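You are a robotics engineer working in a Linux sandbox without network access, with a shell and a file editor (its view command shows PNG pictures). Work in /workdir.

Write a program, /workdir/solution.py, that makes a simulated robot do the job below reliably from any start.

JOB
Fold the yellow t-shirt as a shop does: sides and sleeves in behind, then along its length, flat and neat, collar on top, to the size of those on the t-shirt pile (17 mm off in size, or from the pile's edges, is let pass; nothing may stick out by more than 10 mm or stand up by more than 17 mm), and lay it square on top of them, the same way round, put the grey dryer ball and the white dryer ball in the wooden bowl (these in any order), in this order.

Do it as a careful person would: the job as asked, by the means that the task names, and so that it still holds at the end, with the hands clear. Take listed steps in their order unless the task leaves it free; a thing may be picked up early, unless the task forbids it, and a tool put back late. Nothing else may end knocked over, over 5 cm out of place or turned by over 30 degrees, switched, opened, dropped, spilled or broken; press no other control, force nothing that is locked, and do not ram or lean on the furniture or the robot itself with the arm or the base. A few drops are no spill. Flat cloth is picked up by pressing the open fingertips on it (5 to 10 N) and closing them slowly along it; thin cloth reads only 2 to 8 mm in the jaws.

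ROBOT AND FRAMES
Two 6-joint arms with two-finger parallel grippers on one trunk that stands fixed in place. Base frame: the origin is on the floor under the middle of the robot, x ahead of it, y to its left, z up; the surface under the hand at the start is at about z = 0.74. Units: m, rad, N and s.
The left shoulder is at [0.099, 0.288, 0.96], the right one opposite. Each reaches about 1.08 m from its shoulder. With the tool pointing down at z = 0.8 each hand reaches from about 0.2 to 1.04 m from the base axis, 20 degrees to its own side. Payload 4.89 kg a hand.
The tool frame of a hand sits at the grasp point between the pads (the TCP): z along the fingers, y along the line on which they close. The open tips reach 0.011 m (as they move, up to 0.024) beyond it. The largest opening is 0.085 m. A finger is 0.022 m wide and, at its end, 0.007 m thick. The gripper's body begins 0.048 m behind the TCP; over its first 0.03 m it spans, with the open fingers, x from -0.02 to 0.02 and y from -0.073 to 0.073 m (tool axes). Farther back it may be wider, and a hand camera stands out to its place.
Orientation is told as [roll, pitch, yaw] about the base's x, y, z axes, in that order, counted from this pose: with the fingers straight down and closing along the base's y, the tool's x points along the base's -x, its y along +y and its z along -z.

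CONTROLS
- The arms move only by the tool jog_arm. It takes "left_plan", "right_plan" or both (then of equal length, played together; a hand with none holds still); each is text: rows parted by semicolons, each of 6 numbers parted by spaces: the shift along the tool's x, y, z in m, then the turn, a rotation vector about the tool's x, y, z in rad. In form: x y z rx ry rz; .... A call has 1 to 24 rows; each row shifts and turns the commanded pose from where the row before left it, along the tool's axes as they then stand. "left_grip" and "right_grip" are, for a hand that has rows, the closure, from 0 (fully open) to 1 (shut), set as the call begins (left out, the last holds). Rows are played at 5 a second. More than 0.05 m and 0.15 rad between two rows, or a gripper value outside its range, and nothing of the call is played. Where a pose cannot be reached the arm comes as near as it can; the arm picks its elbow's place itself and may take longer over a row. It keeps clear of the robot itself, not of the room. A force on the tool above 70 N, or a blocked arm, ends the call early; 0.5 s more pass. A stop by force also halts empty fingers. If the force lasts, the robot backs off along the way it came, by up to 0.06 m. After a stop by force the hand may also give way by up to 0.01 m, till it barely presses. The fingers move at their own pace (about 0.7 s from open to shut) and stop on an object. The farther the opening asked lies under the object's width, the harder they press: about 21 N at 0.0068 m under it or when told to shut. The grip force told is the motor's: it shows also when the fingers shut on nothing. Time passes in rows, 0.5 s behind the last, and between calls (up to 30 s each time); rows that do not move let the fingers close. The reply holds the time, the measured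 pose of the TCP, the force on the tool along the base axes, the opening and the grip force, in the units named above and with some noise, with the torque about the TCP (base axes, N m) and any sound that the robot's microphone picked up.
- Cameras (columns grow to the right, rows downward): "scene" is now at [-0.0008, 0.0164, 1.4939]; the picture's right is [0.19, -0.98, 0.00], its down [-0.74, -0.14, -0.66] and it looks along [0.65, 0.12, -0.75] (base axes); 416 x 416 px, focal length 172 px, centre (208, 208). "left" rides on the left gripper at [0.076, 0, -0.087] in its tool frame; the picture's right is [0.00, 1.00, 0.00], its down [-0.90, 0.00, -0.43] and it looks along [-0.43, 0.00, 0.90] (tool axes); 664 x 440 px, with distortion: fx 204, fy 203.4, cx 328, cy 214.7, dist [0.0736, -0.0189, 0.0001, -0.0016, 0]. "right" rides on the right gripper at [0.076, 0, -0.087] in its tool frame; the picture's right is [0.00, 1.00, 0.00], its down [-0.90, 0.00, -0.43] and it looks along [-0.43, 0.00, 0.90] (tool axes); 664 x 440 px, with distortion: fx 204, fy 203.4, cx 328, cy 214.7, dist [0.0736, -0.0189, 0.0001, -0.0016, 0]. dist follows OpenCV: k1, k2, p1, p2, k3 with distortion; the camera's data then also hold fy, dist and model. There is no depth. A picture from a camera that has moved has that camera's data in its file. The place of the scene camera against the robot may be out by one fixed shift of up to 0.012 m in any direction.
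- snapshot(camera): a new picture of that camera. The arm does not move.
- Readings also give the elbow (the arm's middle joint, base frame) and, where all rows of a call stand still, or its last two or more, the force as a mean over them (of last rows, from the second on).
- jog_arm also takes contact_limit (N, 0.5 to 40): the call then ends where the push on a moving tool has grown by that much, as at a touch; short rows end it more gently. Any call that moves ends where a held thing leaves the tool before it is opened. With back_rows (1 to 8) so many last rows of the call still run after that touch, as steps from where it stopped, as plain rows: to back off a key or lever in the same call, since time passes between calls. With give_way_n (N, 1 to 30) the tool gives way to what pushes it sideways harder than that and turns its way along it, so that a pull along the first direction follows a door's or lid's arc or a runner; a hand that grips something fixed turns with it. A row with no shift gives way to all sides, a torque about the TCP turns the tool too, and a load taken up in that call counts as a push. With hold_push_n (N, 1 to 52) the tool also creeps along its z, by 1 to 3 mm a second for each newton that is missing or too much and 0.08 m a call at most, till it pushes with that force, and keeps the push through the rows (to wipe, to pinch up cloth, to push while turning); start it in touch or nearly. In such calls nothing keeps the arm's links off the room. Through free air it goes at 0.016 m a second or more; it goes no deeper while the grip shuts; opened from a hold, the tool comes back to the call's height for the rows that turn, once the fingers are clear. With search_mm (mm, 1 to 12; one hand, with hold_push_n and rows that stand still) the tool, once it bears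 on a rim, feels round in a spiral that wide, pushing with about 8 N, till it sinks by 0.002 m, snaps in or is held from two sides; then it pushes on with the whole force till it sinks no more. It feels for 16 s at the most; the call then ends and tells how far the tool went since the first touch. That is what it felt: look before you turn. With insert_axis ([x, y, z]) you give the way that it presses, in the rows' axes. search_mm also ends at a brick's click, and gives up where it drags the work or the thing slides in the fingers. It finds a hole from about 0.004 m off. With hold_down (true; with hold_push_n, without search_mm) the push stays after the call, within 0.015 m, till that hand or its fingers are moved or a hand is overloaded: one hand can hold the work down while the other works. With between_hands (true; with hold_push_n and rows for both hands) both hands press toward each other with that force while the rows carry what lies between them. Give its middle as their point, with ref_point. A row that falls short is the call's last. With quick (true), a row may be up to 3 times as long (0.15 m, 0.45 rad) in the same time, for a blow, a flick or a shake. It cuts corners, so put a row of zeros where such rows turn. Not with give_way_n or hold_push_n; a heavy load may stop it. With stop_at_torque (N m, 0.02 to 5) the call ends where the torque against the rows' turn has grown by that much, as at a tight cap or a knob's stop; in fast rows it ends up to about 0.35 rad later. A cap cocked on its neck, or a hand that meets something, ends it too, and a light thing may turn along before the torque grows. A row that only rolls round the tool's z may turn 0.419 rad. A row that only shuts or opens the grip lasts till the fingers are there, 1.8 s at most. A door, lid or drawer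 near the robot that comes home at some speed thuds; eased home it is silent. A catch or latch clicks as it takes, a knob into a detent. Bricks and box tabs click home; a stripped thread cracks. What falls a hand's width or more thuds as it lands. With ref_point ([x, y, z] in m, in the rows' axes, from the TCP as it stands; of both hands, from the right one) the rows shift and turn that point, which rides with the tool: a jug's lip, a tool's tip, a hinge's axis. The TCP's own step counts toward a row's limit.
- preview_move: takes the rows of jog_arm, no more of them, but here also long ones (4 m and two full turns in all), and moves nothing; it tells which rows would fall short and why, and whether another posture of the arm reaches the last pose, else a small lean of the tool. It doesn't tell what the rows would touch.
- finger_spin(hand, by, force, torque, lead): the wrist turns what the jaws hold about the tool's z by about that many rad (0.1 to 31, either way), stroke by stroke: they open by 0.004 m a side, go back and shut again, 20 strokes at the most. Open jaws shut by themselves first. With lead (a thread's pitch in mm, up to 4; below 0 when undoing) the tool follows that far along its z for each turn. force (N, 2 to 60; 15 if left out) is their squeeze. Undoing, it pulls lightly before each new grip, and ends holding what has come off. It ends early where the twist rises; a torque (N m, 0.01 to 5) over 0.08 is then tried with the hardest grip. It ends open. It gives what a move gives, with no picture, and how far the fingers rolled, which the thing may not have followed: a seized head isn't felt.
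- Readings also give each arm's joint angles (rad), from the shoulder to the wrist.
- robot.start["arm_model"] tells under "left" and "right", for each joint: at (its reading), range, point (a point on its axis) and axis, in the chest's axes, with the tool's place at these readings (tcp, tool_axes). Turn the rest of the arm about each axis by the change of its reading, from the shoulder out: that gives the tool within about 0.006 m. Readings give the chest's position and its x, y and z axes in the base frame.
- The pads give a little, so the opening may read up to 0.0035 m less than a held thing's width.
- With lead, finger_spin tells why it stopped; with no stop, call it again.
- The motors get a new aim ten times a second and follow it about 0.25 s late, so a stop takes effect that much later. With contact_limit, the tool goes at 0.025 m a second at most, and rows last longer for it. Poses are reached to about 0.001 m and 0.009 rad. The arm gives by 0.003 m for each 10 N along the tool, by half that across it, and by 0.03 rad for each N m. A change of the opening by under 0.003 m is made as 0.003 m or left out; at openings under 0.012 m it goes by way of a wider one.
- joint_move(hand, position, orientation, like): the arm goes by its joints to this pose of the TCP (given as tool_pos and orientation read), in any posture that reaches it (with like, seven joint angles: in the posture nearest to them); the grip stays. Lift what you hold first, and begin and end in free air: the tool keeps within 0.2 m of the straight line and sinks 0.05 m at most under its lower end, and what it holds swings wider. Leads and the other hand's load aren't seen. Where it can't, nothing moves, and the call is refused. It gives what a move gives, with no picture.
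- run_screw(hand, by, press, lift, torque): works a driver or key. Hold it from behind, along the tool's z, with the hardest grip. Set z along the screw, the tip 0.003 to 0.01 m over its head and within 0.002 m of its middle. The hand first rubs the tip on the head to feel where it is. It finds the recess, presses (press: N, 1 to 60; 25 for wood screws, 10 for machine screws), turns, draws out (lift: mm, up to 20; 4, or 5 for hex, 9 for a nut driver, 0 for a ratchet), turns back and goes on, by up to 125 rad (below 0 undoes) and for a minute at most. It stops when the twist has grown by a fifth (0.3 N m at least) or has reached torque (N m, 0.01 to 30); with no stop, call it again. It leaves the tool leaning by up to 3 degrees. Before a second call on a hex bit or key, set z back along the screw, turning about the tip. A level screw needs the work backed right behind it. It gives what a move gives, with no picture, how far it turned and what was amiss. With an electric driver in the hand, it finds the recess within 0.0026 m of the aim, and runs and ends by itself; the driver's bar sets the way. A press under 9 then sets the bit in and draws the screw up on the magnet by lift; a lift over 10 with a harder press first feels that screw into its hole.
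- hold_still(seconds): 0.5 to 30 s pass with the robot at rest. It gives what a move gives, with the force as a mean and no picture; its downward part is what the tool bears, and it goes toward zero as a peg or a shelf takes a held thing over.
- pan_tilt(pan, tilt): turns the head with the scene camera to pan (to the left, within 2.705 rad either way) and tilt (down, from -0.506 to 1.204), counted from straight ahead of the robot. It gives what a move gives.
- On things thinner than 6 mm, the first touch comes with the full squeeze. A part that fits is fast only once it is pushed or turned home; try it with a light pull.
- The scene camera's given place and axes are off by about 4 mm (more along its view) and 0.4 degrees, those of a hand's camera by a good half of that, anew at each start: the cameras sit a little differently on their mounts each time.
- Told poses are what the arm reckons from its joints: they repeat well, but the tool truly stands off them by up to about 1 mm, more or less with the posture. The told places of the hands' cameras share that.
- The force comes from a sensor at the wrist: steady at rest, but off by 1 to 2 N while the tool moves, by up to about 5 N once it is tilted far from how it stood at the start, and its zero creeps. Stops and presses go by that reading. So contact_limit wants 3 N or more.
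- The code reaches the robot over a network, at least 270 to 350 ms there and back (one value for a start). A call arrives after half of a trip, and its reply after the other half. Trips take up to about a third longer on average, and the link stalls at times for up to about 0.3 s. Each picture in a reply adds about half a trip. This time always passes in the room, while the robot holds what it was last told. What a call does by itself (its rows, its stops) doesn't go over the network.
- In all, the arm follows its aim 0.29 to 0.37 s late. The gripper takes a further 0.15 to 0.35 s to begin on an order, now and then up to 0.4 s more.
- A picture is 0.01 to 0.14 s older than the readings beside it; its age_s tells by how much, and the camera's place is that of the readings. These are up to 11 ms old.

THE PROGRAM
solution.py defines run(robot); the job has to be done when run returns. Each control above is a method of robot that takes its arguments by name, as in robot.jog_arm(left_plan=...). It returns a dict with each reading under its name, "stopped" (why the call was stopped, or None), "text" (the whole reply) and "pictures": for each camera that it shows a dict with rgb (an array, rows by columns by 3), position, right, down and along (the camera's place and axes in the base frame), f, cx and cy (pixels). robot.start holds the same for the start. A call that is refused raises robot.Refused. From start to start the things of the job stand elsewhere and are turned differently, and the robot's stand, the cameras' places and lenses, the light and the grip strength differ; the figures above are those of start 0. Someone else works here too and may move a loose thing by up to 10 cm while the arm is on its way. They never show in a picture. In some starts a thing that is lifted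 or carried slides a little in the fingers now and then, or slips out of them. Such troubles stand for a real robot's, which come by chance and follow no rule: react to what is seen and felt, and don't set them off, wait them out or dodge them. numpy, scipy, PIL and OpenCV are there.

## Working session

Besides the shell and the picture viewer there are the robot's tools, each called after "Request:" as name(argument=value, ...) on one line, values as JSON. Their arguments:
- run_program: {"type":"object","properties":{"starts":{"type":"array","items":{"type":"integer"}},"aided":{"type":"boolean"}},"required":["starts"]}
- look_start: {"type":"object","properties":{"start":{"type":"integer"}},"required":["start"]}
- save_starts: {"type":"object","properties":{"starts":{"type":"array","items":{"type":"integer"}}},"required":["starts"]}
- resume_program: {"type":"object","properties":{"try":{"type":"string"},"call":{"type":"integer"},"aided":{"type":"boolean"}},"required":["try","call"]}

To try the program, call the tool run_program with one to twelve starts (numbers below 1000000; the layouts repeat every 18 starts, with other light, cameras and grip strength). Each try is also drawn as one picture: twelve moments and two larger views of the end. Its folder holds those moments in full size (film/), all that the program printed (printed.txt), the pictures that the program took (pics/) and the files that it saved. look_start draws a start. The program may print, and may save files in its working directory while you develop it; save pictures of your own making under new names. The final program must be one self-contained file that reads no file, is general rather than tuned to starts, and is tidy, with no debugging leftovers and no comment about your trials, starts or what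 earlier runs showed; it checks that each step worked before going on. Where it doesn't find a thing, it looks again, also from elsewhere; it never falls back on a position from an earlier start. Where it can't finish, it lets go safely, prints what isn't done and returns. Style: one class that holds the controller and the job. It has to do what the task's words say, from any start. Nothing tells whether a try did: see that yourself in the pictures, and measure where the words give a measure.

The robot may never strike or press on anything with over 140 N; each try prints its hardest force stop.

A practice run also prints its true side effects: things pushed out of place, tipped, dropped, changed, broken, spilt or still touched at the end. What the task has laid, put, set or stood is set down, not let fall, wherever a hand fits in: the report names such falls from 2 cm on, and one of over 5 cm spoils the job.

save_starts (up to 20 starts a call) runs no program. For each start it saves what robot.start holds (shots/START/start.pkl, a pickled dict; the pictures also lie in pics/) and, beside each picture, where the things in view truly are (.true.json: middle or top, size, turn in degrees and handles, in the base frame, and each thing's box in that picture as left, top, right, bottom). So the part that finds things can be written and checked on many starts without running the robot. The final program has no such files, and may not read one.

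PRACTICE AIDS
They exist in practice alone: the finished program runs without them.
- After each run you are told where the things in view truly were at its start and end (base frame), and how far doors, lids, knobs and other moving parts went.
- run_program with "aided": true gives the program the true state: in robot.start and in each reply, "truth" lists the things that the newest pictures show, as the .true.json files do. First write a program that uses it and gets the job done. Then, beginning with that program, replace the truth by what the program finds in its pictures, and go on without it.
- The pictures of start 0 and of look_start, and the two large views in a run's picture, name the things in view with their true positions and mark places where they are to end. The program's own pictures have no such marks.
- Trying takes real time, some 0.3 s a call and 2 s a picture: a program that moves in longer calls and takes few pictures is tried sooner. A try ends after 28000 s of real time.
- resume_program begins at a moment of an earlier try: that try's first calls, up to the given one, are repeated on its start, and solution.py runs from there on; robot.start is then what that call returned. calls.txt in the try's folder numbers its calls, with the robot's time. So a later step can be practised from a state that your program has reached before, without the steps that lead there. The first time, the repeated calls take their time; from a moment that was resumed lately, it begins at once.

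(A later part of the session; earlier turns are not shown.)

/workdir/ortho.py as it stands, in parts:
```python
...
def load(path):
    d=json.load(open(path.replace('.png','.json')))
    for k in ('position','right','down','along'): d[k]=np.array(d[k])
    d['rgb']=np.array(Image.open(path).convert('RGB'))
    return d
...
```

View /workdir/v/a.png

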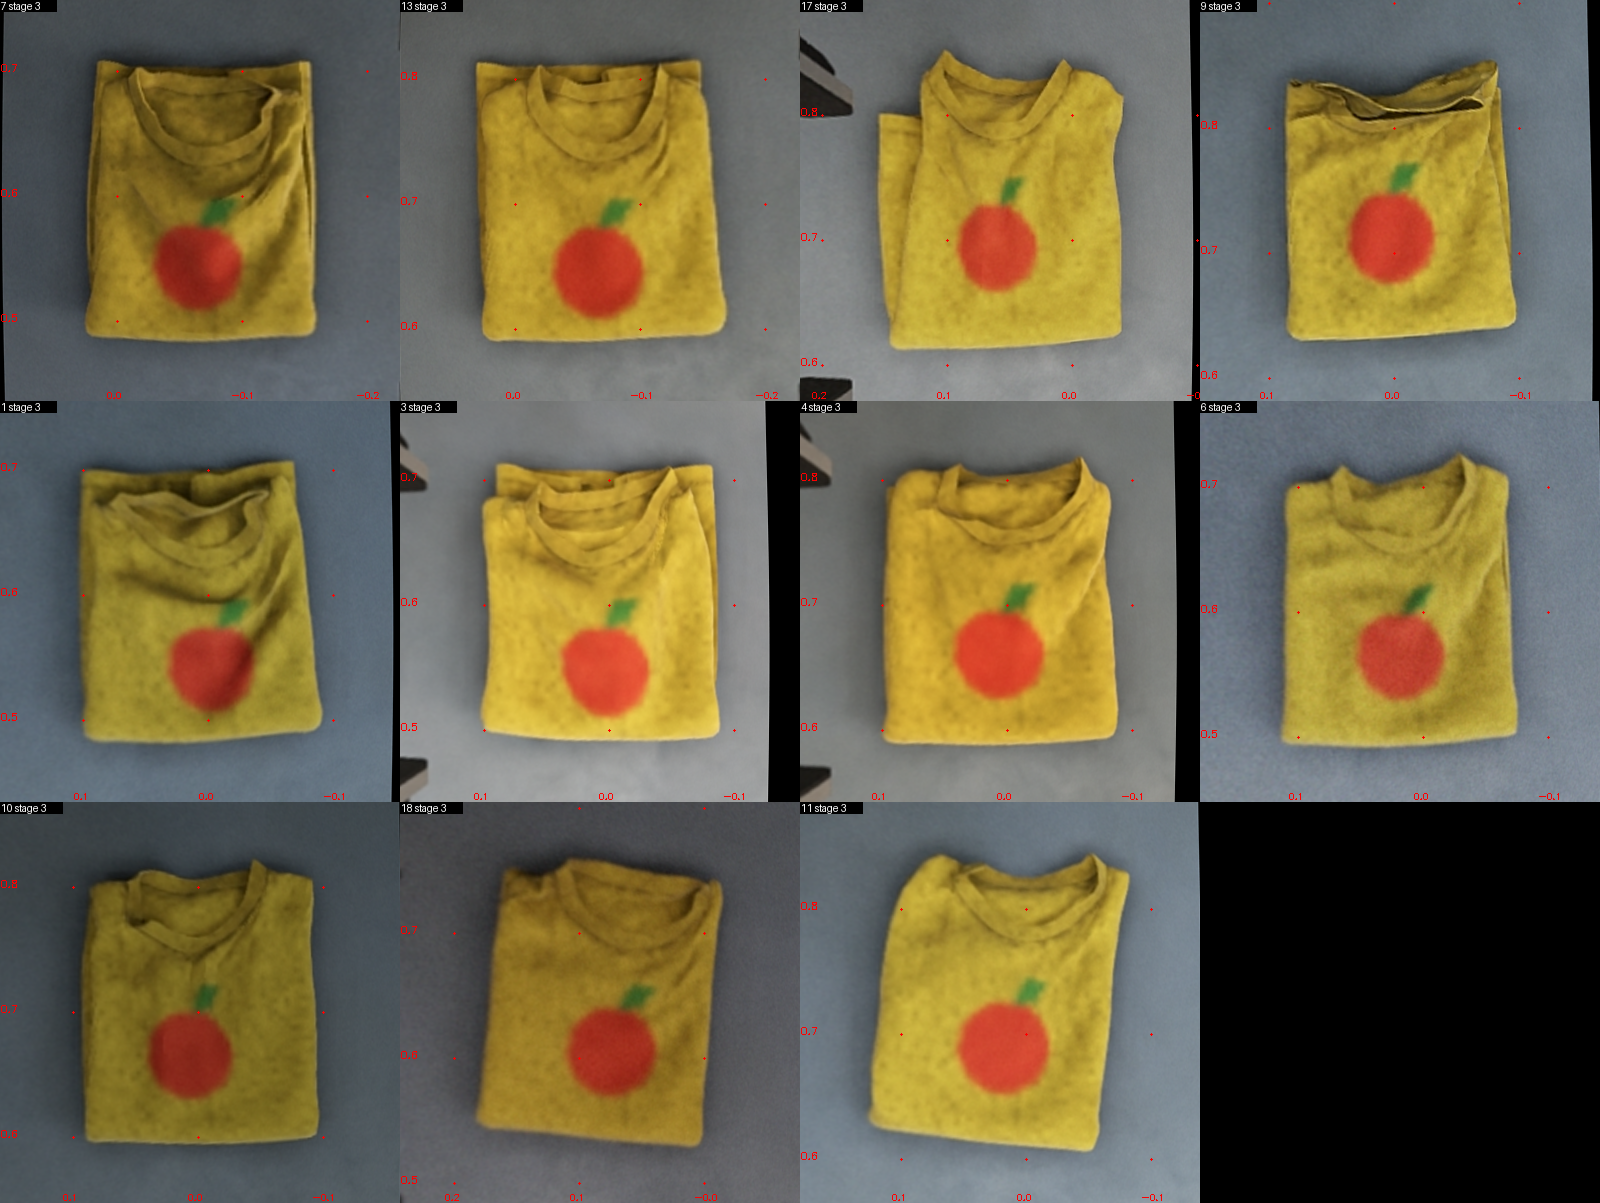

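```bash
cd /workdir; for s in 7 13; do echo == $s; awk '/^PAIRED/{n++} n>=2' runs/023_start$s/log.txt | grep -E "^\[|plan|folded blue|box|shirt top" | cut -c1-200 | head -$([ $s = 7 ] && echo 26 || echo 48); done
```

```text
== 7
[3448] t 245.8 n6 o0.085  |l [0.636, 0.208, 0.873, 0.0, 0.12, 0.0] F0.7 w0.0852 |r [0.6, -0.292, 0.99, 0.0, 0.0, 0.0] F-1.0 w0.0852
       shirt top 0.818 own [[0.5, -0.289, 0.791], [0.51, -0.313, 0.795], [0.428, -0.34, 0.791], [0.413, -0.346, 0.805]] neck [0.495, -0.29, 0.796] corners [[0.52, -0.374, 0.787], [0.505, -0.21, 0.794]
       folded blue t-shirt [0.417, -0.301, 0.771] -84.0
[3453] t 248.5 n2 o0.060  |l [0.576, 0.208, 0.86, -0.004, 0.0, 0.0] F0.2 w0.06 |r [0.576, -0.292, 0.99, 0.0, 0.0, 0.0] F-1.1 w0.0605
[3461] t 253.9 n21 o0.060  |l [0.576, 0.044, 0.86, -0.004, 0.0, 0.0] F0.4 w0.06
[3464] t 255.6 n3 o0.085  |l [0.635, 0.044, 0.873, 0.0, 0.12, 0.0] F-0.2 w0.0852 |r [0.6, -0.456, 0.99, 0.0, 0.0, 0.0] F-0.7 w0.0852
       shirt top 0.818 own [[0.5, -0.289, 0.791], [0.51, -0.313, 0.795], [0.428, -0.34, 0.791], [0.413, -0.346, 0.805]] neck [0.495, -0.29, 0.796] corners [[0.52, -0.374, 0.787], [0.505, -0.21, 0.794]
       folded blue t-shirt [0.417, -0.301, 0.771] -84.0
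[3468] t 258.0 n4 o0.085  |l [0.471, 0.201, 0.99, 0.0, 0.0, 0.0] F0.6 w0.0852 |r [0.471, -0.299, 0.994, 0.0, 0.12, 0.0] F-1.6 w0.0852
       shirt top 0.818 own [[0.5, -0.289, 0.791], [0.51, -0.313, 0.795], [0.428, -0.34, 0.791], [0.413, -0.346, 0.805]] neck [0.495, -0.29, 0.796] corners [[0.52, -0.374, 0.787], [0.505, -0.21, 0.794]
       folded blue t-shirt [0.417, -0.301, 0.771] -84.0
box [0.2156 0.1717] widths [0.1754 0.168 ] stray 0.0032
[3472] t 260.9 n6 o0.085  |l [0.45, 0.245, 0.99, 0.0, 0.0, 0.0] F0.8 w0.0852 |r [0.39, -0.181, 0.84, -1.47, -0.045, 0.448] F0.9 w0.0852
[3526] t 266.3 n22 o0.085  |r [0.391, -0.448, 0.744, -1.398, -0.077, 0.442] F15.7 w0.0859
[3560] t 267.9 n22 o0.085 stopped in row 4 (right hand): the force on the tool passed its limit at 70 N (the reading |r [0.393, -0.475, 0.752, -1.389, -0.109, 0.435] F3.7 w0.0857
[3577] t 270.0 n5 o0.040  |r [0.393, -0.475, 0.88, -1.389, -0.109, 0.435] F-0.6 w0.0403
[3581] t 272.4 n3 o0.085  |l [0.45, 0.15, 0.99, 0.0, 0.0, 0.0] F0.3 w0.0852 |r [0.403, -0.365, 0.994, -1.571, -0.0, -0.12] F-0.9 w0.0852
       shirt top 0.818 own [[0.521, -0.552, 0.791], [0.535, -0.575, 0.794], [0.456, -0.613, 0.791], [0.442, -0.621, 0.805]] neck [0.516, -0.555, 0.796] corners [[0.552, -0.635, 0.787], [0.515, -0.473,
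       folded blue t-shirt [0.44, -0.564, 0.771] -75.0
[3588] t 274.9 n4 o0.085  |l [0.45, 0.15, 0.99, 0.0, 0.0, 0.0] F0.2 w0.0852 |r [0.373, -0.357, 1.233, -1.963, -0.06, -0.104] F-1.0 w0.0852
       shirt top 0.818 own [[0.521, -0.552, 0.791], [0.535, -0.575, 0.794], [0.456, -0.613, 0.791], [0.442, -0.621, 0.805]] neck [0.516, -0.555, 0.796] corners [[0.552, -0.635, 0.787], [0.515, -0.473,
[3594] t 277.7 n5 o0.085  |l [0.45, 0.245, 0.99, 0.0, 0.0, 0.0] F0.6 w0.0852 |r [0.39, -0.181, 0.84, -1.47, -0.045, 0.448] F0.5 w0.0852
[3602] t 283.1 n22 o0.085  |r [0.391, -0.448, 0.744, -1.398, -0.077, 0.442] F-0.3 w0.0852
[3702] t 288.6 n22 o0.085  |r [0.383, -0.647, 0.87, -1.334, -0.105, 0.437] F-0.1 w0.0852
[3704] t 290.6 n3 o0.085  |l [0.45, 0.15, 0.99, 0.0, 0.0, 0.0] F1.0 w0.0852 |r [0.442, -0.832, 0.993, -1.178, 0.06, -0.104] F-0.9 w0.0852
       shirt top 0.818 own [[0.524, -0.779, 0.791], [0.535, -0.804, 0.794], [0.452, -0.833, 0.791], [0.437, -0.839, 0.805]] neck [0.518, -0.781, 0.796] corners [[0.545, -0.865, 0.787], [0.527, -0.7, 0
== 13
[3409] t 243.8 n6 o0.085  |l [0.907, 0.228, 0.871, 0.0, 0.06, 0.104] F0.1 w0.0852 |r [0.6, -0.272, 0.99, 0.0, 0.0, 0.0] F0.2 w0.0852
       shirt top 0.815 own [[0.671, -0.273, 0.787], [0.685, -0.311, 0.789], [0.583, -0.349, 0.79], [0.588, -0.332, 0.806]] neck [0.677, -0.296, 0.788] corners [[0.694, -0.381, 0.792], [0.679, -0.207, 
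       folded blue t-shirt [0.598, -0.303, 0.771] -87.0
[3414] t 246.5 n2 o0.060  |l [0.854, 0.215, 0.86, -0.013, 0.0, 0.0] F-0.3 w0.0604 |r [0.6, -0.285, 0.99, 0.0, 0.0, 0.0] F0.1 w0.0604
[3421] t 252.1 n23 o0.060  |l [0.852, 0.014, 0.86, -0.013, 0.0, 0.0] F-0.5 w0.0604
[3423] t 254.0 n4 o0.085  |l [0.885, 0.062, 0.87, 0.785, 0.0, 0.12] F-0.1 w0.0852 |r [0.6, -0.438, 0.99, 0.0, 0.0, 0.0] F0.0 w0.0852
       shirt top 0.815 own [[0.671, -0.273, 0.787], [0.685, -0.311, 0.789], [0.583, -0.349, 0.79], [0.588, -0.332, 0.806]] neck [0.677, -0.296, 0.788] corners [[0.694, -0.381, 0.792], [0.679, -0.207, 
       folded blue t-shirt [0.598, -0.303, 0.771] -87.0
[3428] t 256.5 n4 o0.085  |l [0.6, 0.201, 0.99, 0.0, 0.0, 0.0] F-0.1 w0.0852 |r [0.656, -0.299, 0.994, 0.0, 0.12, 0.0] F-0.5 w0.0852
       shirt top 0.815 own [[0.671, -0.273, 0.787], [0.685, -0.311, 0.789], [0.583, -0.349, 0.79], [0.588, -0.332, 0.806]] neck [0.677, -0.296, 0.788] corners [[0.694, -0.381, 0.792], [0.679, -0.207, 
       folded blue t-shirt [0.598, -0.303, 0.771] -87.0
box [0.2176 0.1876] widths [0.1937 0.1816] stray 0.0029
[3432] t 259.3 n6 o0.085  |l [0.564, 0.25, 0.99, 0.0, 0.0, 0.0] F-0.2 w0.0852 |r [0.564, -0.171, 0.84, -1.434, -0.061, 0.446] F-0.3 w0.0852
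[3511] t 265.1 n24 o0.085  |r [0.581, -0.464, 0.744, -1.476, -0.043, 0.448] F17.1 w0.0848
[3651] t 270.8 n23 o0.085  |r [0.593, -0.673, 0.87, -1.511, -0.027, 0.449] F-1.0 w0.0852
[3653] t 272.5 n3 o0.085  |l [0.6, 0.15, 0.99, 0.0, 0.0, 0.0] F0.4 w0.0852 |r [0.6, -0.866, 0.994, -1.571, -0.0, -0.12] F0.3 w0.0852
       shirt top 0.814 own [[0.72, -0.735, 0.787], [0.747, -0.767, 0.789], [0.662, -0.836, 0.79], [0.661, -0.818, 0.805]] neck [0.734, -0.755, 0.788] corners [[0.778, -0.828, 0.793], [0.707, -0.669, 0
       folded blue t-shirt [0.659, -0.776, 0.771] -66.0
box [0.2513 0.2005] widths [0.222 0.179] stray 0.0066
[3658] t 275.2 n3 o0.085  |l [0.6, 0.15, 0.99, 0.0, 0.0, 0.0] F0.2 w0.0852 |r [0.7, -0.9, 0.84, -1.16, 0.12, -0.275] F0.6 w0.0852
[3670] t 279.6 n17 o0.085  |r [0.609, -0.942, 0.87, -1.511, 0.018, -0.299] F0.3 w0.0852
[3673] t 282.2 n3 o0.085  |l [0.6, 0.15, 0.99, 0.0, 0.0, 0.0] F0.1 w0.0852 |r [0.6, -0.866, 0.994, -1.571, -0.0, -0.12] F0.5 w0.0852
       shirt top 0.814 own [[0.72, -0.735, 0.787], [0.747, -0.767, 0.789], [0.662, -0.836, 0.79], [0.661, -0.818, 0.805]] neck [0.734, -0.755, 0.788] corners [[0.778, -0.828, 0.793], [0.707, -0.669, 0
       folded blue t-shirt [0.659, -0.776, 0.771] -66.0
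box [0.251  0.1999] widths [0.2211 0.1786] stray 0.0067
[3676] t 284.7 n3 o0.085  |l [0.6, 0.15, 0.99, 0.0, 0.0, 0.0] F0.0 w0.0852 |r [0.699, -0.9, 0.84, -1.162, 0.119, -0.275] F1.0 w0.0852
[3688] t 289.2 n17 o0.085  |r [0.609, -0.942, 0.87, -1.511, 0.018, -0.299] F0.5 w0.0852
[3691] t 290.9 n3 o0.085  |l [0.6, 0.15, 0.99, 0.0, 0.0, 0.0] F0.2 w0.0852 |r [0.6, -0.866, 0.994, -1.571, -0.0, -0.12] F0.0 w0.0852
       shirt top 0.814 own [[0.72, -0.735, 0.787], [0.747, -0.767, 0.789], [0.662, -0.836, 0.79], [0.661, -0.818, 0.805]] neck [0.734, -0.755, 0.788] corners [[0.778, -0.828, 0.793], [0.707, -0.669, 0
       folded blue t-shirt [0.659, -0.776, 0.771] -66.0
box [0.251  0.1997] widths [0.2201 0.1793] stray 0.0066
[3695] t 293.3 n4 o0.085  |l [0.599, 0.15, 0.99, 0.0, 0.0, 0.0] F0.0 w0.0852 |r [0.599, -0.672, 0.84, -1.16, -0.18, 0.413] F-0.3 w0.0852
[3717] t 296.9 n13 o0.085  |r [0.593, -0.673, 0.87, -1.511, -0.027, 0.449] F-1.3 w0.0852
[3720] t 299.6 n3 o0.085  |l [0.6, 0.15, 0.99, 0.0, 0.0, 0.0] F-0.1 w0.0852 |r [0.6, -0.866, 0.994, -1.571, -0.0, -0.12] F0.2 w0.0852
       shirt top 0.814 own [[0.715, -0.764, 0.787], [0.746, -0.791, 0.789], [0.672, -0.872, 0.79], [0.668, -0.855, 0.805]] neck [0.731, -0.782, 0.788] corners [[0.786, -0.848, 0.793], [0.692, -0.701, 
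       folded blue t-shirt [0.66, -0.814, 0.771] -58.0
box [0.2596 0.1968] widths [0.191  0.2026] stray 0.0223
[3726] t 302.3 n3 o0.085  |l [0.6, 0.15, 0.99, 0.0, 0.0, 0.0] F-0.1 w0.0852 |r [0.706, -0.933, 0.84, -1.135, 0.127, -0.272] F0.7 w0.0852
[3748] t 306.7 n17 o0.085  |r [0.609, -0.942, 0.87, -1.511, 0.018, -0.299] F0.6 w0.0852
[3751] t 308.5 n3 o0.085  |l [0.6, 0.15, 0.99, 0.0, 0.0, 0.0] F0.5 w0.0852 |r [0.6, -0.866, 0.994, -1.571, -0.0, -0.12] F0.3 w0.0852
       shirt top 0.814 own [[0.717, -0.774, 0.787], [0.733, -0.812, 0.789], [0.633, -0.855, 0.79], [0.636, -0.838, 0.806]] neck [0.724, -0.797, 0.789] corners [[0.747, -0.88, 0.793], [0.721, -0.707, 0
       folded blue t-shirt [0.648, -0.799, 0.771] -80.0
box [0.2249 0.1884] widths [0.1912 0.1856] stray 0.0027
[3756] t 311.4 n6 o0.085  |l [0.881, 0.074, 0.87, 0.785, 0.0, 0.12] F0.1 w0.0852 |r [0.6, -0.426, 0.99, 0.0, 0.0, 0.0] F0.2 w0.0852
       shirt top 0.814 own [[0.717, -0.774, 0.787], [0.733, -0.812, 0.789], [0.633, -0.855, 0.79], [0.636, -0.838, 0.806]] neck [0.724, -0.797, 0.789] corners [[0.747, -0.88, 0.793], [0.721, -0.707, 0
       folded blue t-shirt [0.648, -0.799, 0.771] -80.0
[3762] t 315.4 n12 o0.085  |l [0.619, -0.071, 1.219, -3.142, -0.25, 0.0] F-0.1 w0.0852 |r [0.6, -0.571, 0.99, 0.0, 0.0, 0.0] F0.1 w0.0852
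       shirt top 0.814 own [[0.717, -0.774, 0.787], [0.733, -0.812, 0.789], [0.633, -0.855, 0.79], [0.636, -0.838, 0.806]] neck [0.724, -0.797, 0.789] corners [[0.747, -0.88, 0.793], [0.721, -0.707, 0
```

View /workdir/runs/023_start13/film.png

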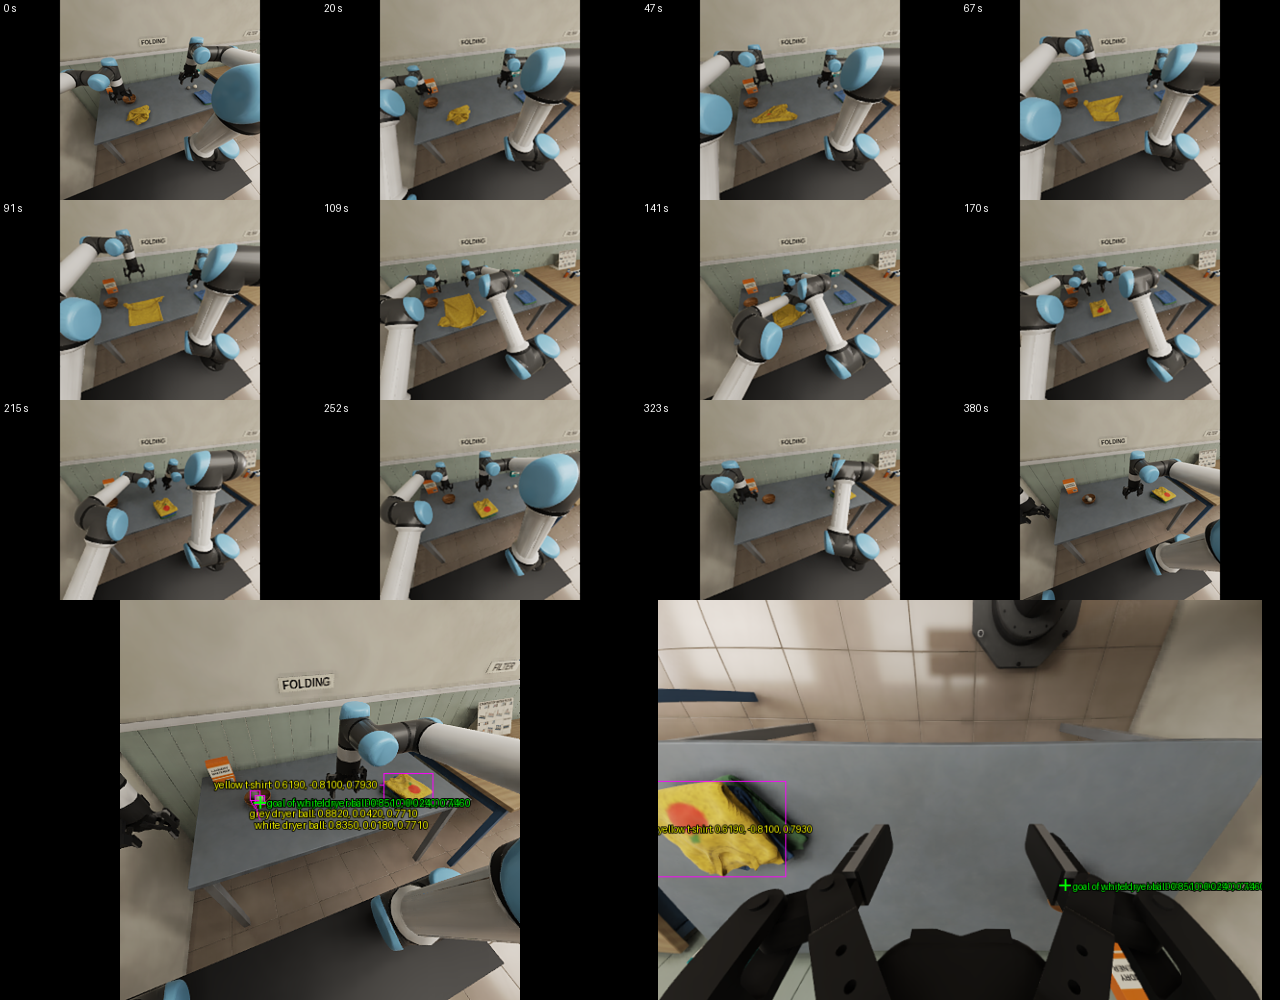

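```bash
cd /workdir; ls runs/023_start7 runs/023_start7/film; sed -n 100,104p runs/023_start7/calls.txt | cut -c1-300; for s in 5 7 13; do echo == $s; grep -E "folded blue|n(1[5-9]|2[0-4]) o0.085 " runs/023_start$s/log.txt | uniq | cut -c1-170; done; grep -hE "folded blue|n(1[3-9]|2[0-4]) o0.085 " runs/020_start*/log.txt | uniq | cut -c1-170 | head -30
```

```text
runs/023_start7:
calls.txt
film
film.png
log.txt
pics
printed.txt
solution.py

runs/023_start7/film:
00_0s.png
01_20s.png
02_45s.png
03_64s.png
04_88s.png
05_109s.png
06_140s.png
07_167s.png
08_213s.png
09_254s.png
10_316s.png
11_359s.png
100 235.8 s jog_arm
101 236.2 s snapshot
102 238.9 s jog_arm
103 239.3 s snapshot
104 241.9 s jog_arm
== 5
       folded blue t-shirt [0.667, -0.133, 0.771] -79.0
       folded blue t-shirt [0.674, -0.339, 0.771] -86.0
       folded blue t-shirt [0.665, -0.141, 0.771] -75.0
== 7
       folded blue t-shirt [0.419, -0.775, 0.771] -78.0
[2589] t 182.6 n22 o0.085  |r [0.428, -0.633, 0.744, -1.46, 0.049, -0.444] F4.2 w0.0864
[2605] t 188.1 n22 o0.085  |r [0.414, -0.437, 0.87, -1.571, 0.0, -0.45] F-1.6 w0.0852
       folded blue t-shirt [0.417, -0.301, 0.771] -84.0
[3526] t 266.3 n22 o0.085  |r [0.391, -0.448, 0.744, -1.398, -0.077, 0.442] F15.7 w0.0859
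[3560] t 267.9 n22 o0.085 stopped in row 4 (right hand): the force on the tool passed its limit at 70 N (the reading |r [0.393, -0.475, 0.752, -1.389, -0.109, 0.435] F3.7
       folded blue t-shirt [0.44, -0.564, 0.771] -75.0
[3602] t 283.1 n22 o0.085  |r [0.391, -0.448, 0.744, -1.398, -0.077, 0.442] F-0.3 w0.0852
[3702] t 288.6 n22 o0.085  |r [0.383, -0.647, 0.87, -1.334, -0.105, 0.437] F-0.1 w0.0852
       folded blue t-shirt [0.441, -0.782, 0.771] -82.0
== 13
       folded blue t-shirt [0.605, -0.811, 0.771] -88.0
[2693] t 186.3 n23 o0.085  |r [0.604, -0.647, 0.744, -1.544, 0.012, -0.45] F1.6 w0.0852
[2708] t 191.9 n23 o0.085  |r [0.601, -0.433, 0.87, -1.571, 0.0, -0.45] F1.0 w0.0852
       folded blue t-shirt [0.595, -0.303, 0.771] -87.0
       folded blue t-shirt [0.596, -0.303, 0.771] -87.0
       folded blue t-shirt [0.598, -0.303, 0.771] -87.0
[3511] t 265.1 n24 o0.085  |r [0.581, -0.464, 0.744, -1.476, -0.043, 0.448] F17.1 w0.0848
[3651] t 270.8 n23 o0.085  |r [0.593, -0.673, 0.87, -1.511, -0.027, 0.449] F-1.0 w0.0852
       folded blue t-shirt [0.659, -0.776, 0.771] -66.0
[3670] t 279.6 n17 o0.085  |r [0.609, -0.942, 0.87, -1.511, 0.018, -0.299] F0.3 w0.0852
       folded blue t-shirt [0.659, -0.776, 0.771] -66.0
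[3688] t 289.2 n17 o0.085  |r [0.609, -0.942, 0.87, -1.511, 0.018, -0.299] F0.5 w0.0852
       folded blue t-shirt [0.659, -0.776, 0.771] -66.0
       folded blue t-shirt [0.66, -0.814, 0.771] -58.0
[3748] t 306.7 n17 o0.085  |r [0.609, -0.942, 0.87, -1.511, 0.018, -0.299] F0.6 w0.0852
       folded blue t-shirt [0.648, -0.799, 0.771] -80.0
       folded blue t-shirt [0.473, -0.317, 0.771] -90.0
       folded blue t-shirt [0.367, -0.388, 0.771] -84.0
       folded blue t-shirt [0.605, -0.811, 0.771] -88.0
[2086] t 172.8 n21 o0.085  |r [0.604, -0.68, 0.744, -1.545, 0.012, -0.45] F1.3 w0.0852
[2097] t 177.8 n20 o0.085  |r [0.6, -0.513, 0.87, -1.571, 0.0, -0.45] F1.0 w0.0852
       folded blue t-shirt [0.599, -0.384, 0.771] -86.0
[3008] t 213.9 n21 o0.085  |r [0.593, -0.506, 0.744, -1.503, -0.031, 0.449] F0.2 w0.0852
[3096] t 219.8 n20 o0.085  |r [0.593, -0.673, 0.87, -1.513, -0.026, 0.449] F-1.2 w0.0852
       folded blue t-shirt [0.592, -0.812, 0.771] -93.0
       folded blue t-shirt [0.623, -0.435, 0.771] -94.0
       folded blue t-shirt [0.457, -0.317, 0.771] -89.0
       folded blue t-shirt [0.723, -0.332, 0.771] -93.0
       folded blue t-shirt [0.606, -0.427, 0.771] -84.0
       folded blue t-shirt [0.379, -0.399, 0.771] -88.0
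       folded blue t-shirt [0.667, -0.133, 0.771] -79.0
       folded blue t-shirt [0.358, -0.367, 0.771] -86.0
       folded blue t-shirt [0.419, -0.775, 0.771] -78.0
[2359] t 171.5 n20 o0.085  |r [0.427, -0.663, 0.744, -1.466, 0.047, -0.444] F-1.2 w0.0852
[2368] t 176.3 n19 o0.085  |r [0.414, -0.511, 0.87, -1.571, 0.0, -0.45] F-1.3 w0.0852
       folded blue t-shirt [0.403, -0.378, 0.771] -86.0
       folded blue t-shirt [0.403, -0.379, 0.771] -86.0
[3103] t 220.1 n20 o0.085  |r [0.39, -0.492, 0.744, -1.404, -0.074, 0.442] F0.4 w0.0852
[3216] t 225.0 n19 o0.085  |r [0.383, -0.647, 0.87, -1.336, -0.105, 0.438] F-0.2 w0.0852
       folded blue t-shirt [0.417, -0.781, 0.771] -83.0
       folded blue t-shirt [0.62, -0.427, 0.771] -99.0
```

```bash
cd /workdir; python3 - <<'E'
import json,glob
for f in sorted(glob.glob('shots/0/pics/*.true.json'))[:1]:
    for t in json.load(open(f)) if isinstance(json.load(open(f)),list) else json.load(open(f)).get('things',[]): print(json.dumps(t)[:700])
E
cat src/x_layouts.py | cut -c1-2500
```

```text
{"name": "yellow t-shirt", "centre": [0.494, 0.42, 0.766], "corners": [[0.603, 0.341, 0.747], [0.515, 0.532, 0.748], [0.379, 0.442, 0.745], [0.441, 0.334, 0.771]], "top_z": 0.813, "own_corners": [[0.513, 0.415, 0.741], [0.472, 0.468, 0.741], [0.446, 0.502, 0.745], [0.568, 0.355, 0.741]], "lies_open": 0.24, "neck": [0.48, 0.534, 0.741], "box": [273, 55, 399, 185]}
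{"name": "grey dryer ball", "centre": [0.778, -0.198, 0.765], "size": [0.052, 0.049, 0.049], "yaw": -91.0, "tilt": 0, "foot_top_z": [0.74, 0.789], "box": [48, 246, 84, 268]}
{"name": "bowl", "top": [0.662, 0.4, 0.746], "size": [0.086, 0.086], "yaw": -110.0}
{"name": "white dryer ball", "centre": [0.672, -0.347, 0.765], "size": [0.052, 0.049, 0.049], "yaw": -103.0, "tilt": 0, "foot_top_z": [0.74, 0.789], "box": [-47, 205, -7, 229]}
{"name": "folded blue t-shirt", "centre": [0.473, -0.317, 0.771], "size": [0.189, 0.229, 0.021], "yaw": -90.0, "tilt": 0, "foot_top_z": [0.761, 0.782], "box": [-64, 68, -8, 179]}
{"name": "wooden bowl", "centre": [0.662, 0.4, 0.763], "size": [0.144, 0.14, 0.046], "yaw": -110.0, "tilt": 0, "foot_top_z": [0.74, 0.786], "box": [286, 182, 352, 244]}
{"name": "folded green t-shirt", "centre": [0.472, -0.326, 0.75], "size": [0.189, 0.229, 0.021], "yaw": -93.0, "tilt": 0, "foot_top_z": [0.738, 0.762], "box": [-64, 47, 1, 174]}

LAYOUTS = {(494, 420): (0, 0.3, 0.03, (0.662, 0.4), (0.473, -0.317, 0.0), [(0.778, -0.198), (0.672, -0.347)]), (354, 384): (1, 0.19, 0.03, (0.628, 0.461), (0.367, -0.388, 6), [(0.479, -0.232), (0.608, -0.27)]), (611, 424): (2, 0.44, -0.02, (0.843, 0.452), (0.606, -0.427, 6.0), [(0.925, -0.195), (0.864, -0.4)]), (321, 374): (3, 0.19, -0.07, (0.542, 0.274), (0.379, -0.399, 2.0), [(0.693, -0.32), (0.641, -0.406)]), (574, 255): (4, 0.4, -0.08, (0.796, 0.45), (0.574, -0.441, -4.0), [(0.782, -0.323), (0.837, -0.48)]), (651, 487): (5, 0.48, 0.08, (0.896, 0.532), (0.65, -0.3, 0), [(0.928, -0.128), (0.901, -0.276)]), (354, 476): (6, 0.19, 0.03, (0.592, 0.304), (0.358, -0.367, 4.0), [(0.597, -0.302), (0.677, -0.347)]), (409, 11): (7, 0.24, -0.42, (0.577, 0.045), (0.419, -0.775, 12.0), [(0.721, -0.731), (0.624, -0.74)]), (475, 352): (8, 0.3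, 0.02, (0.662, 0.345), (0.464, -0.299, 10.0), [(0.763, -0.246), (0.696, -0.382)]), (639, 383): (9, 0.45, -0.07, (0.843, 0.313), (0.62, -0.427, -9.0), [(0.948, -0.212), (0.889, -0.429)]), (592, 344): (10, 0.4, -0.07, (0.784, 0.364), (0.563, -0.463, -2.0), [(0.855, -0.326), (0.767, -0.392)]), (578, 351): (11, 0.4, -0.03, (0.744, 0.371), (0.576, -0.378, 0.0), [(0.875, -0.294), (0.771, -0.487)]), (477, 449): (12, 0.29, 0.03, (0.694, 0.431), (0.456, -0.371, 0.0), [(0.694, -0.265), (0.758, -0.379)]), (610, -50): (13, 0.45, -0.42, (0.851, 0.019), (0.62, -0.8, 0), [(0.812, -0.723), (0.809, -0.824)]), (616, 309): (14, 0.44, -0.01, (0.839, 0.501), (0.623, -0.435, -4.0), [(0.788, -0.236), (0.906, -0.439)]), (473, 453): (15, 0.29, 0.03, (0.678, 0.358), (0.457, -0.317, 1.0), [(0.725, -0.271), (0.676, -0.406)]), (545, 489): (16, 0.35, 0.06, (0.742, 0.362), (0.516, -0.314, 0.0), [(0.84, -0.097), (0.728, -0.309)]), (735, 302): (17, 0.54, 0.0, (0.96, 0.426), (0.723, -0.332, -3.0), [(0.923, -0.341), (0.916, -0.441)])}
```

```bash
cd /workdir; export OMP_NUM_THREADS=1 OPENBLAS_NUM_THREADS=1; awk '/^first moved/{n++} n>=1' runs/023_start5/log.txt | grep -E "^\[|plan|ball|SURVEY" | cut -c1-200 | head -40; grep -E "SURVEY|touch|ball" runs/023_start5/log.txt | uniq | head -30; python3 seen.py 023 '[5,17,9,11]' '[0,1,2]' 0.0014 3 0.28
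```

```text
plan (('right', 'left'), np.float64(0.93))
[2251] t 179.2 n10 o0.030  |l [0.638, -0.187, 0.76, 0.008, -0.3, -0.002] F0.2 w0.0296 |r [0.947, -0.092, 0.76, 0.008, -0.3, -0.002] F0.4 w0.0299
[2267] t 180.9 n4 o0.030  |l [0.638, -0.187, 0.74, 0.008, -0.3, -0.002] F5.4 w0.0299 |r [0.947, -0.092, 0.74, 0.008, -0.3, -0.002] F1.9 w0.0299
[2292] t 182.4 n3 o0.030  |l [0.638, -0.187, 0.74, 0.008, -0.3, -0.002] F6.1 w0.0299 |r [0.947, -0.092, 0.739, 0.008, -0.3, -0.002] F3.6 w0.0299
[2465] t 189.1 n4 o0.000  |l [0.638, -0.187, 0.739, 0.008, -0.3, -0.002] F6.4 w0.0 |r [0.947, -0.092, 0.739, 0.008, -0.3, -0.002] F5.2 w0.0043
[2497] t 190.6 n3 o0.000  |l [0.638, -0.187, 0.77, 0.008, -0.3, -0.002] F0.5 w0.0 |r [0.947, -0.092, 0.77, 0.008, -0.404, -0.062] F-0.8 w0.0041
[2517] t 192.2 n3 o0.040  |l [0.638, -0.187, 0.77, 0.008, -0.3, -0.002] F0.5 w0.04 |r [0.947, -0.092, 0.77, 0.008, -0.404, -0.062] F-0.2 w0.04
[2521] t 194.1 n5 o0.040  |l [0.638, -0.187, 0.88, 0.008, -0.24, 0.102] F0.0 w0.04 |r [0.947, -0.092, 0.88, 0.008, -0.404, -0.062] F0.0 w0.04
[2525] t 196.2 n5 o0.085  |l [0.6, 0.158, 0.99, 0.0, 0.0, 0.0] F0.3 w0.0853 |r [0.735, -0.342, 0.994, 0.0, 0.12, 0.0] F0.0 w0.0853
       grey dryer ball [0.96, -0.455, 0.765]
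       white dryer ball [0.9, -0.374, 0.765]
[2530] t 198.8 n6 o0.085  |l [0.6, 0.15, 0.99, 0.0, 0.0, 0.0] F0.3 w0.0853 |r [0.687, -0.461, 0.84, -1.486, 0.038, -0.448] F0.5 w0.0853
[2565] t 202.3 n13 o0.085  |r [0.689, -0.327, 0.744, -1.418, 0.068, -0.444] F6.3 w0.0856
[2661] t 205.8 n13 o0.085  |r [0.698, -0.263, 0.87, -1.365, 0.092, -0.441] F0.1 w0.0853
[2665] t 207.4 n3 o0.085  |l [0.6, 0.317, 0.99, 0.0, 0.0, 0.0] F-0.2 w0.0853 |r [0.697, -0.183, 0.993, -1.178, 0.06, -0.104] F0.1 w0.0853
       grey dryer ball [0.96, -0.455, 0.765]
       white dryer ball [0.9, -0.374, 0.765]
[2674] t 210.0 n5 o0.085  |l [0.943, 0.503, 0.871, -0.393, -0.0, -0.12] F0.2 w0.0853 |r [0.6, -0.15, 0.99, 0.0, 0.0, 0.0] F-0.3 w0.0853
       grey dryer ball [0.96, -0.455, 0.765]
       white dryer ball [0.9, -0.374, 0.765]
[2683] t 212.5 n5 o0.085  |l [0.74, 0.445, 1.269, 0.0, -0.104, -0.06] F0.4 w0.0853 |r [0.6, -0.15, 0.99, 0.0, 0.0, 0.0] F0.0 w0.0853
       grey dryer ball [0.96, -0.455, 0.765]
       white dryer ball [0.9, -0.374, 0.765]
[2690] t 214.9 n4 o0.085  |l [0.6, 0.298, 0.99, 0.0, 0.0, 0.0] F0.1 w0.0853 |r [0.738, -0.202, 1.269, 0.0, -0.104, -0.06] F0.1 w0.0853
       grey dryer ball [0.96, -0.455, 0.765]
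       white dryer ball [0.9, -0.374, 0.765]
SURVEY [[0.5, -0.595], [1.26, 0.9]] {'bowl': [0.899, 0.533], 'pile': [0.669, -0.143], 'first ball': [0.904, -0.372], 'second ball': [0.963, -0.452]}
[2699] t 217.4 n5 o0.085  |l [0.6, 0.15, 0.99, 0.0, 0.0, 0.0] F0.1 w0.0853 |r [0.904, -0.372, 0.871, 0.0, 0.0, 0.0] F-0.2 w0.0853
       grey dryer ball [0.96, -0.455, 0.765]
       white dryer ball [0.9, -0.374, 0.765]
[2705] t 219.2 n2 o0.085  |r [0.902, -0.372, 0.805, 0.0, 0.0, 0.0] F0.3 w0.0853
[2711] t 221.9 n3 o0.085  |r [0.902, -0.372, 0.761, 0.0, 0.0, 0.0] F-0.1 w0.0853
[2718] t 224.5 n4 o0.040  |r [0.902, -0.372, 0.75, 0.0, 0.0, 0.0] F0.8 w0.0499
[2723] t 226.2 n4 o0.040  |r [0.902, -0.372, 0.86, 0.0, 0.0, 0.0] F-0.6 w0.0499
[2730] t 228.3 n5 o0.040  |l [0.6, 0.505, 0.99, 0.0, 0.0, 0.0] F0.0 w0.04 |r [0.84, 0.005, 0.86, 0.0, 0.0, 0.0] F-0.6 w0.0499
[2733] t 229.7 n2 o0.040  |r [0.84, 0.005, 0.805, 0.0, 0.0, 0.0] F-0.4 w0.0499
[2785] t 233.2 n6 o0.040 stopped in row 6 (right hand): the force on the tool changed by as much as was asked; the  |r [0.839, 0.004, 0.751, 0.007, 0.002, 0.0] F1.8 w0.0499
[2830] t 235.3 n4 o0.060  |r [0.839, 0.004, 0.755, 0.007, 0.002, 0.0] F-0.2 w0.0603
[2843] t 237.0 n4 o0.060  |r [0.839, 0.004, 0.865, 0.007, 0.002, 0.0] F-0.8 w0.0603
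[2846] t 239.7 n6 o0.085  |l [0.84, 0.005, 0.871, 0.0, 0.0, 0.0] F-0.3 w0.0853 |r [0.6, -0.495, 0.99, 0.0, 0.0, 0.0] F0.1 w0.0853
       grey dryer ball [0.928, -0.128, 0.765]
       white dryer ball [0.901, -0.276, 0.765]
       grey dryer ball [0.928, -0.128, 0.765]
       white dryer ball [0.901, -0.276, 0.765]
       grey dryer ball [0.928, -0.128, 0.765]
       white dryer ball [0.901, -0.276, 0.765]
       grey dryer ball [0.928, -0.128, 0.765]
       white dryer ball [0.901, -0.276, 0.765]
SURVEY [[0.5, -0.595], [1.26, 0.9]] {'bowl': [0.901, 0.535], 'pile': [0.671, -0.131], 'first ball': [0.905, -0.273], 'second ball': [0.933, -0.126]}
       grey dryer ball [0.928, -0.128, 0.765]
       white dryer ball [0.901, -0.276, 0.765]
       grey dryer ball [0.928, -0.128, 0.765]
       white dryer ball [0.901, -0.276, 0.765]
       grey dryer ball [0.928, -0.128, 0.765]
       white dryer ball [0.901, -0.276, 0.765]
touch 0.0007 stopped in row 6 (right hand): the force on the tool changed by as much as was asked; the commanded pose now lies on the row's line, as far along as the tool got
       grey dryer ball [0.928, -0.128, 0.765]
       white dryer ball [0.9, -0.374, 0.765]
touch -0.0003 stopped in row 6 (right hand): the force on the tool changed by as much as was asked; the commanded pose now lies on the row's line, as far along as the tool got
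       grey dryer ball [0.96, -0.455, 0.765]
       white dryer ball [0.9, -0.374, 0.765]
       grey dryer ball [0.96, -0.455, 0.765]
       white dryer ball [0.9, -0.374, 0.765]
       grey dryer ball [0.96, -0.455, 0.765]
       white dryer ball [0.9, -0.374, 0.765]
       grey dryer ball [0.96, -0.455, 0.765]
       white dryer ball [0.9, -0.374, 0.765]
       grey dryer ball [0.96, -0.455, 0.765]
       white dryer ball [0.9, -0.374, 0.765]
       grey dryer ball [0.96, -0.455, 0.765]
```

View /workdir/v/a.png

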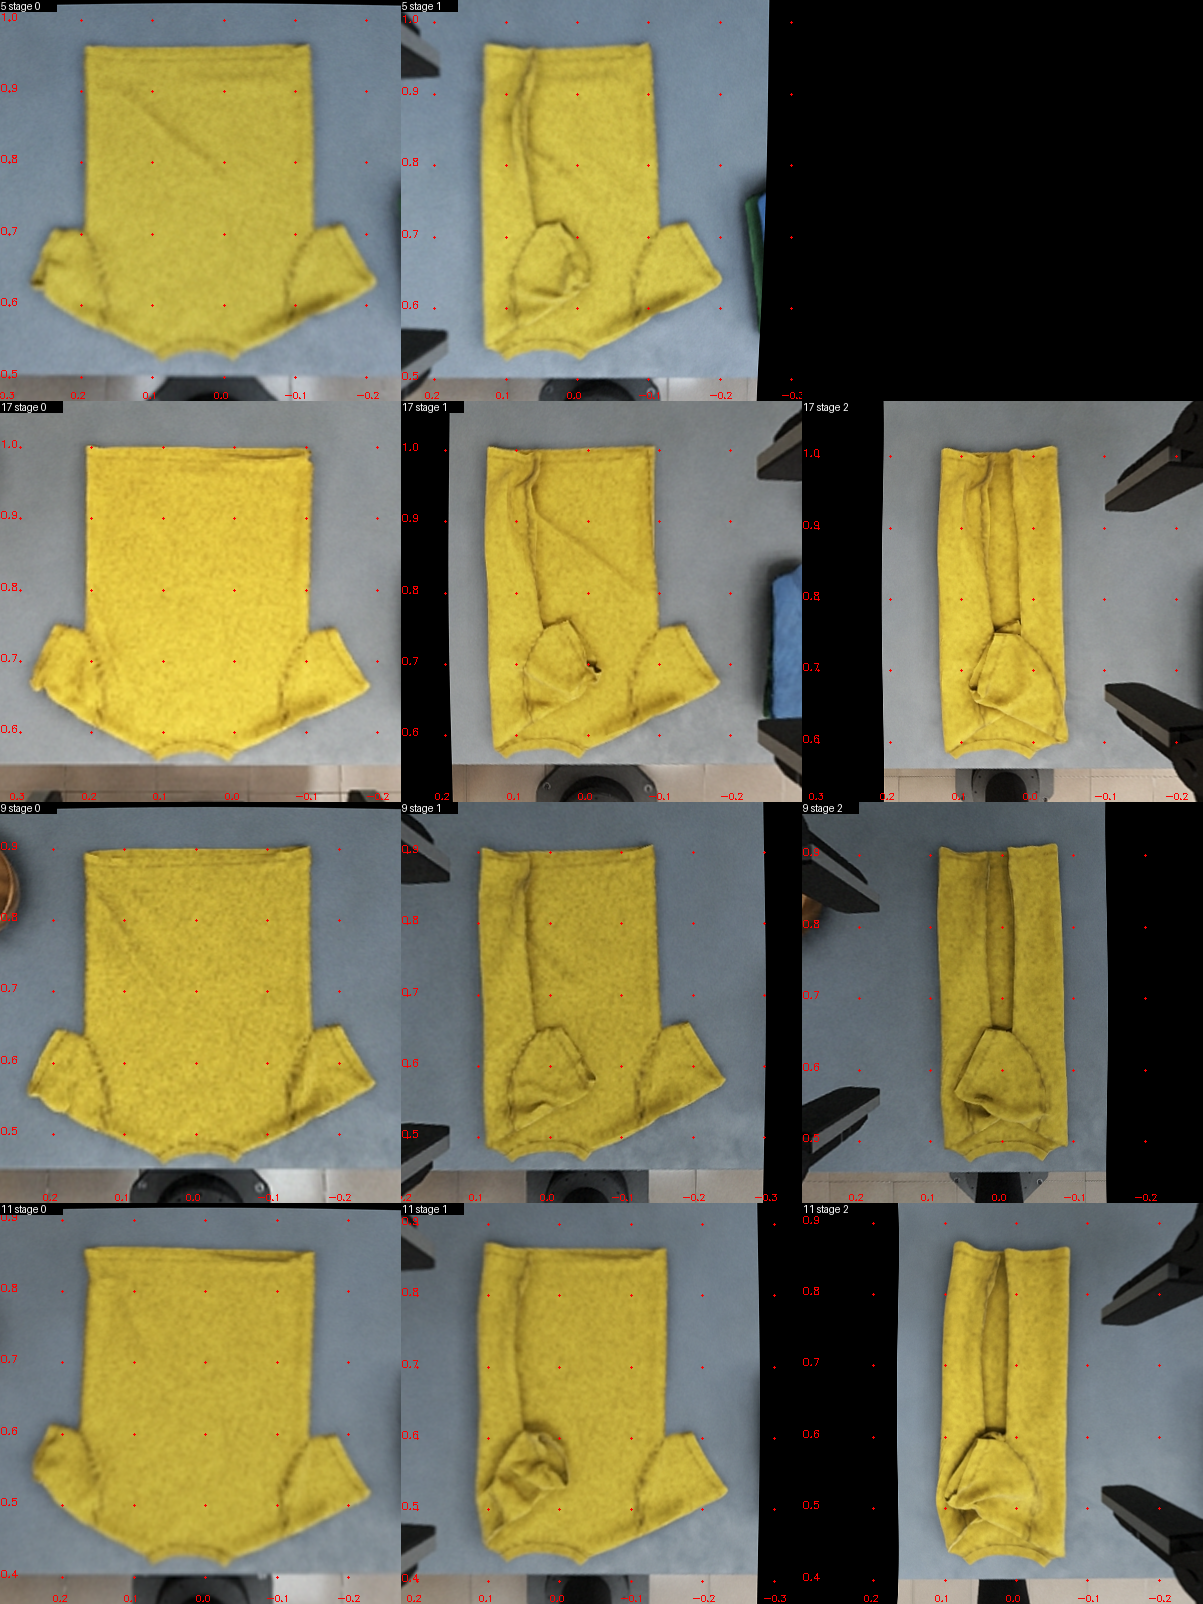

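```bash
cd /workdir; cat > hem.py <<'E'
import re,sys,numpy as np
run=sys.argv[1]
for s in eval(sys.argv[2]):
    L=open(f'runs/{run}_start{s}/log.txt').read().split('\n')
    idx=[i for i,l in enumerate(L) if l.startswith('print to')]
    if not idx: continue
    i=idx[0]; t=[l for l in L[:i] if 'shirt top' in l][-1]
    own=np.array(eval(re.findall(r'own (\[\[.*?\]\])',t)[0])); neck=eval(re.findall(r'neck (\[.*?\])',t)[0])
    p=[l for l in L[i:] if ' o0.000 ' in l][0]; P=[np.array(eval(x)) for x in re.findall(r'\|[lr] (\[.*?\])',p)]; w=re.findall(r' w(\S+)',p)
    ax=P[0][:2]-P[1][:2]; a=P[0][3]; way=np.array([-np.sin(a),np.cos(a)]); way*=np.sign(way[0])
    box=[l for l in L[:i] if l.startswith('box')][-1]; ln=float(re.findall(r'[\d.]+',box)[0]); pe=float(L[i].split()[3])
    hem=own[np.argsort(-own[:2,1]),:2]
    print(s,'d %.3f'%(ln-pe),'hem beyond pinch L,R',[round(float((h-q[:2])@way),3) for h,q in zip(hem,P)],'neck-hem %.3f'%((neck[:2]-hem.mean(0))@way),'w',w)
E
python3 hem.py 023 '[7,13,3,1,10,18,4,6,17,9,11]'
```

```text
7 d 0.059 hem beyond pinch L,R [0.001, 0.011] neck-hem -0.001 w ['0.0065', '0.0065']
13 d 0.055 hem beyond pinch L,R [0.002, 0.012] neck-hem -0.008 w ['0.0036', '0.0056']
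3 d 0.054 hem beyond pinch L,R [0.009, 0.013] neck-hem -0.012 w ['0.0076', '0.0056']
1 d 0.057 hem beyond pinch L,R [0.013, 0.014] neck-hem -0.028 w ['0.0068', '0.0136']
10 d 0.070 hem beyond pinch L,R [0.004, 0.009] neck-hem 0.015 w ['0.0069', '0.0056']
18 d 0.072 hem beyond pinch L,R [0.018, 0.014] neck-hem 0.010 w ['0.0081', '0.0107']
4 d 0.071 hem beyond pinch L,R [0.003, -0.002] neck-hem 0.009 w ['0.0059', '0.0036']
6 d 0.071 hem beyond pinch L,R [0.004, -0.002] neck-hem 0.016 w ['0.0081', '0.0048']
17 d 0.079 hem beyond pinch L,R [0.016, -0.004] neck-hem 0.033 w ['0.0056', '0.004']
9 d 0.080 hem beyond pinch L,R [0.004, 0.001] neck-hem -0.025 w ['0.0068', '0.0047']
11 d 0.079 hem beyond pinch L,R [-0.008, -0.023] neck-hem 0.024 w ['0.0044', '0.0044']
```

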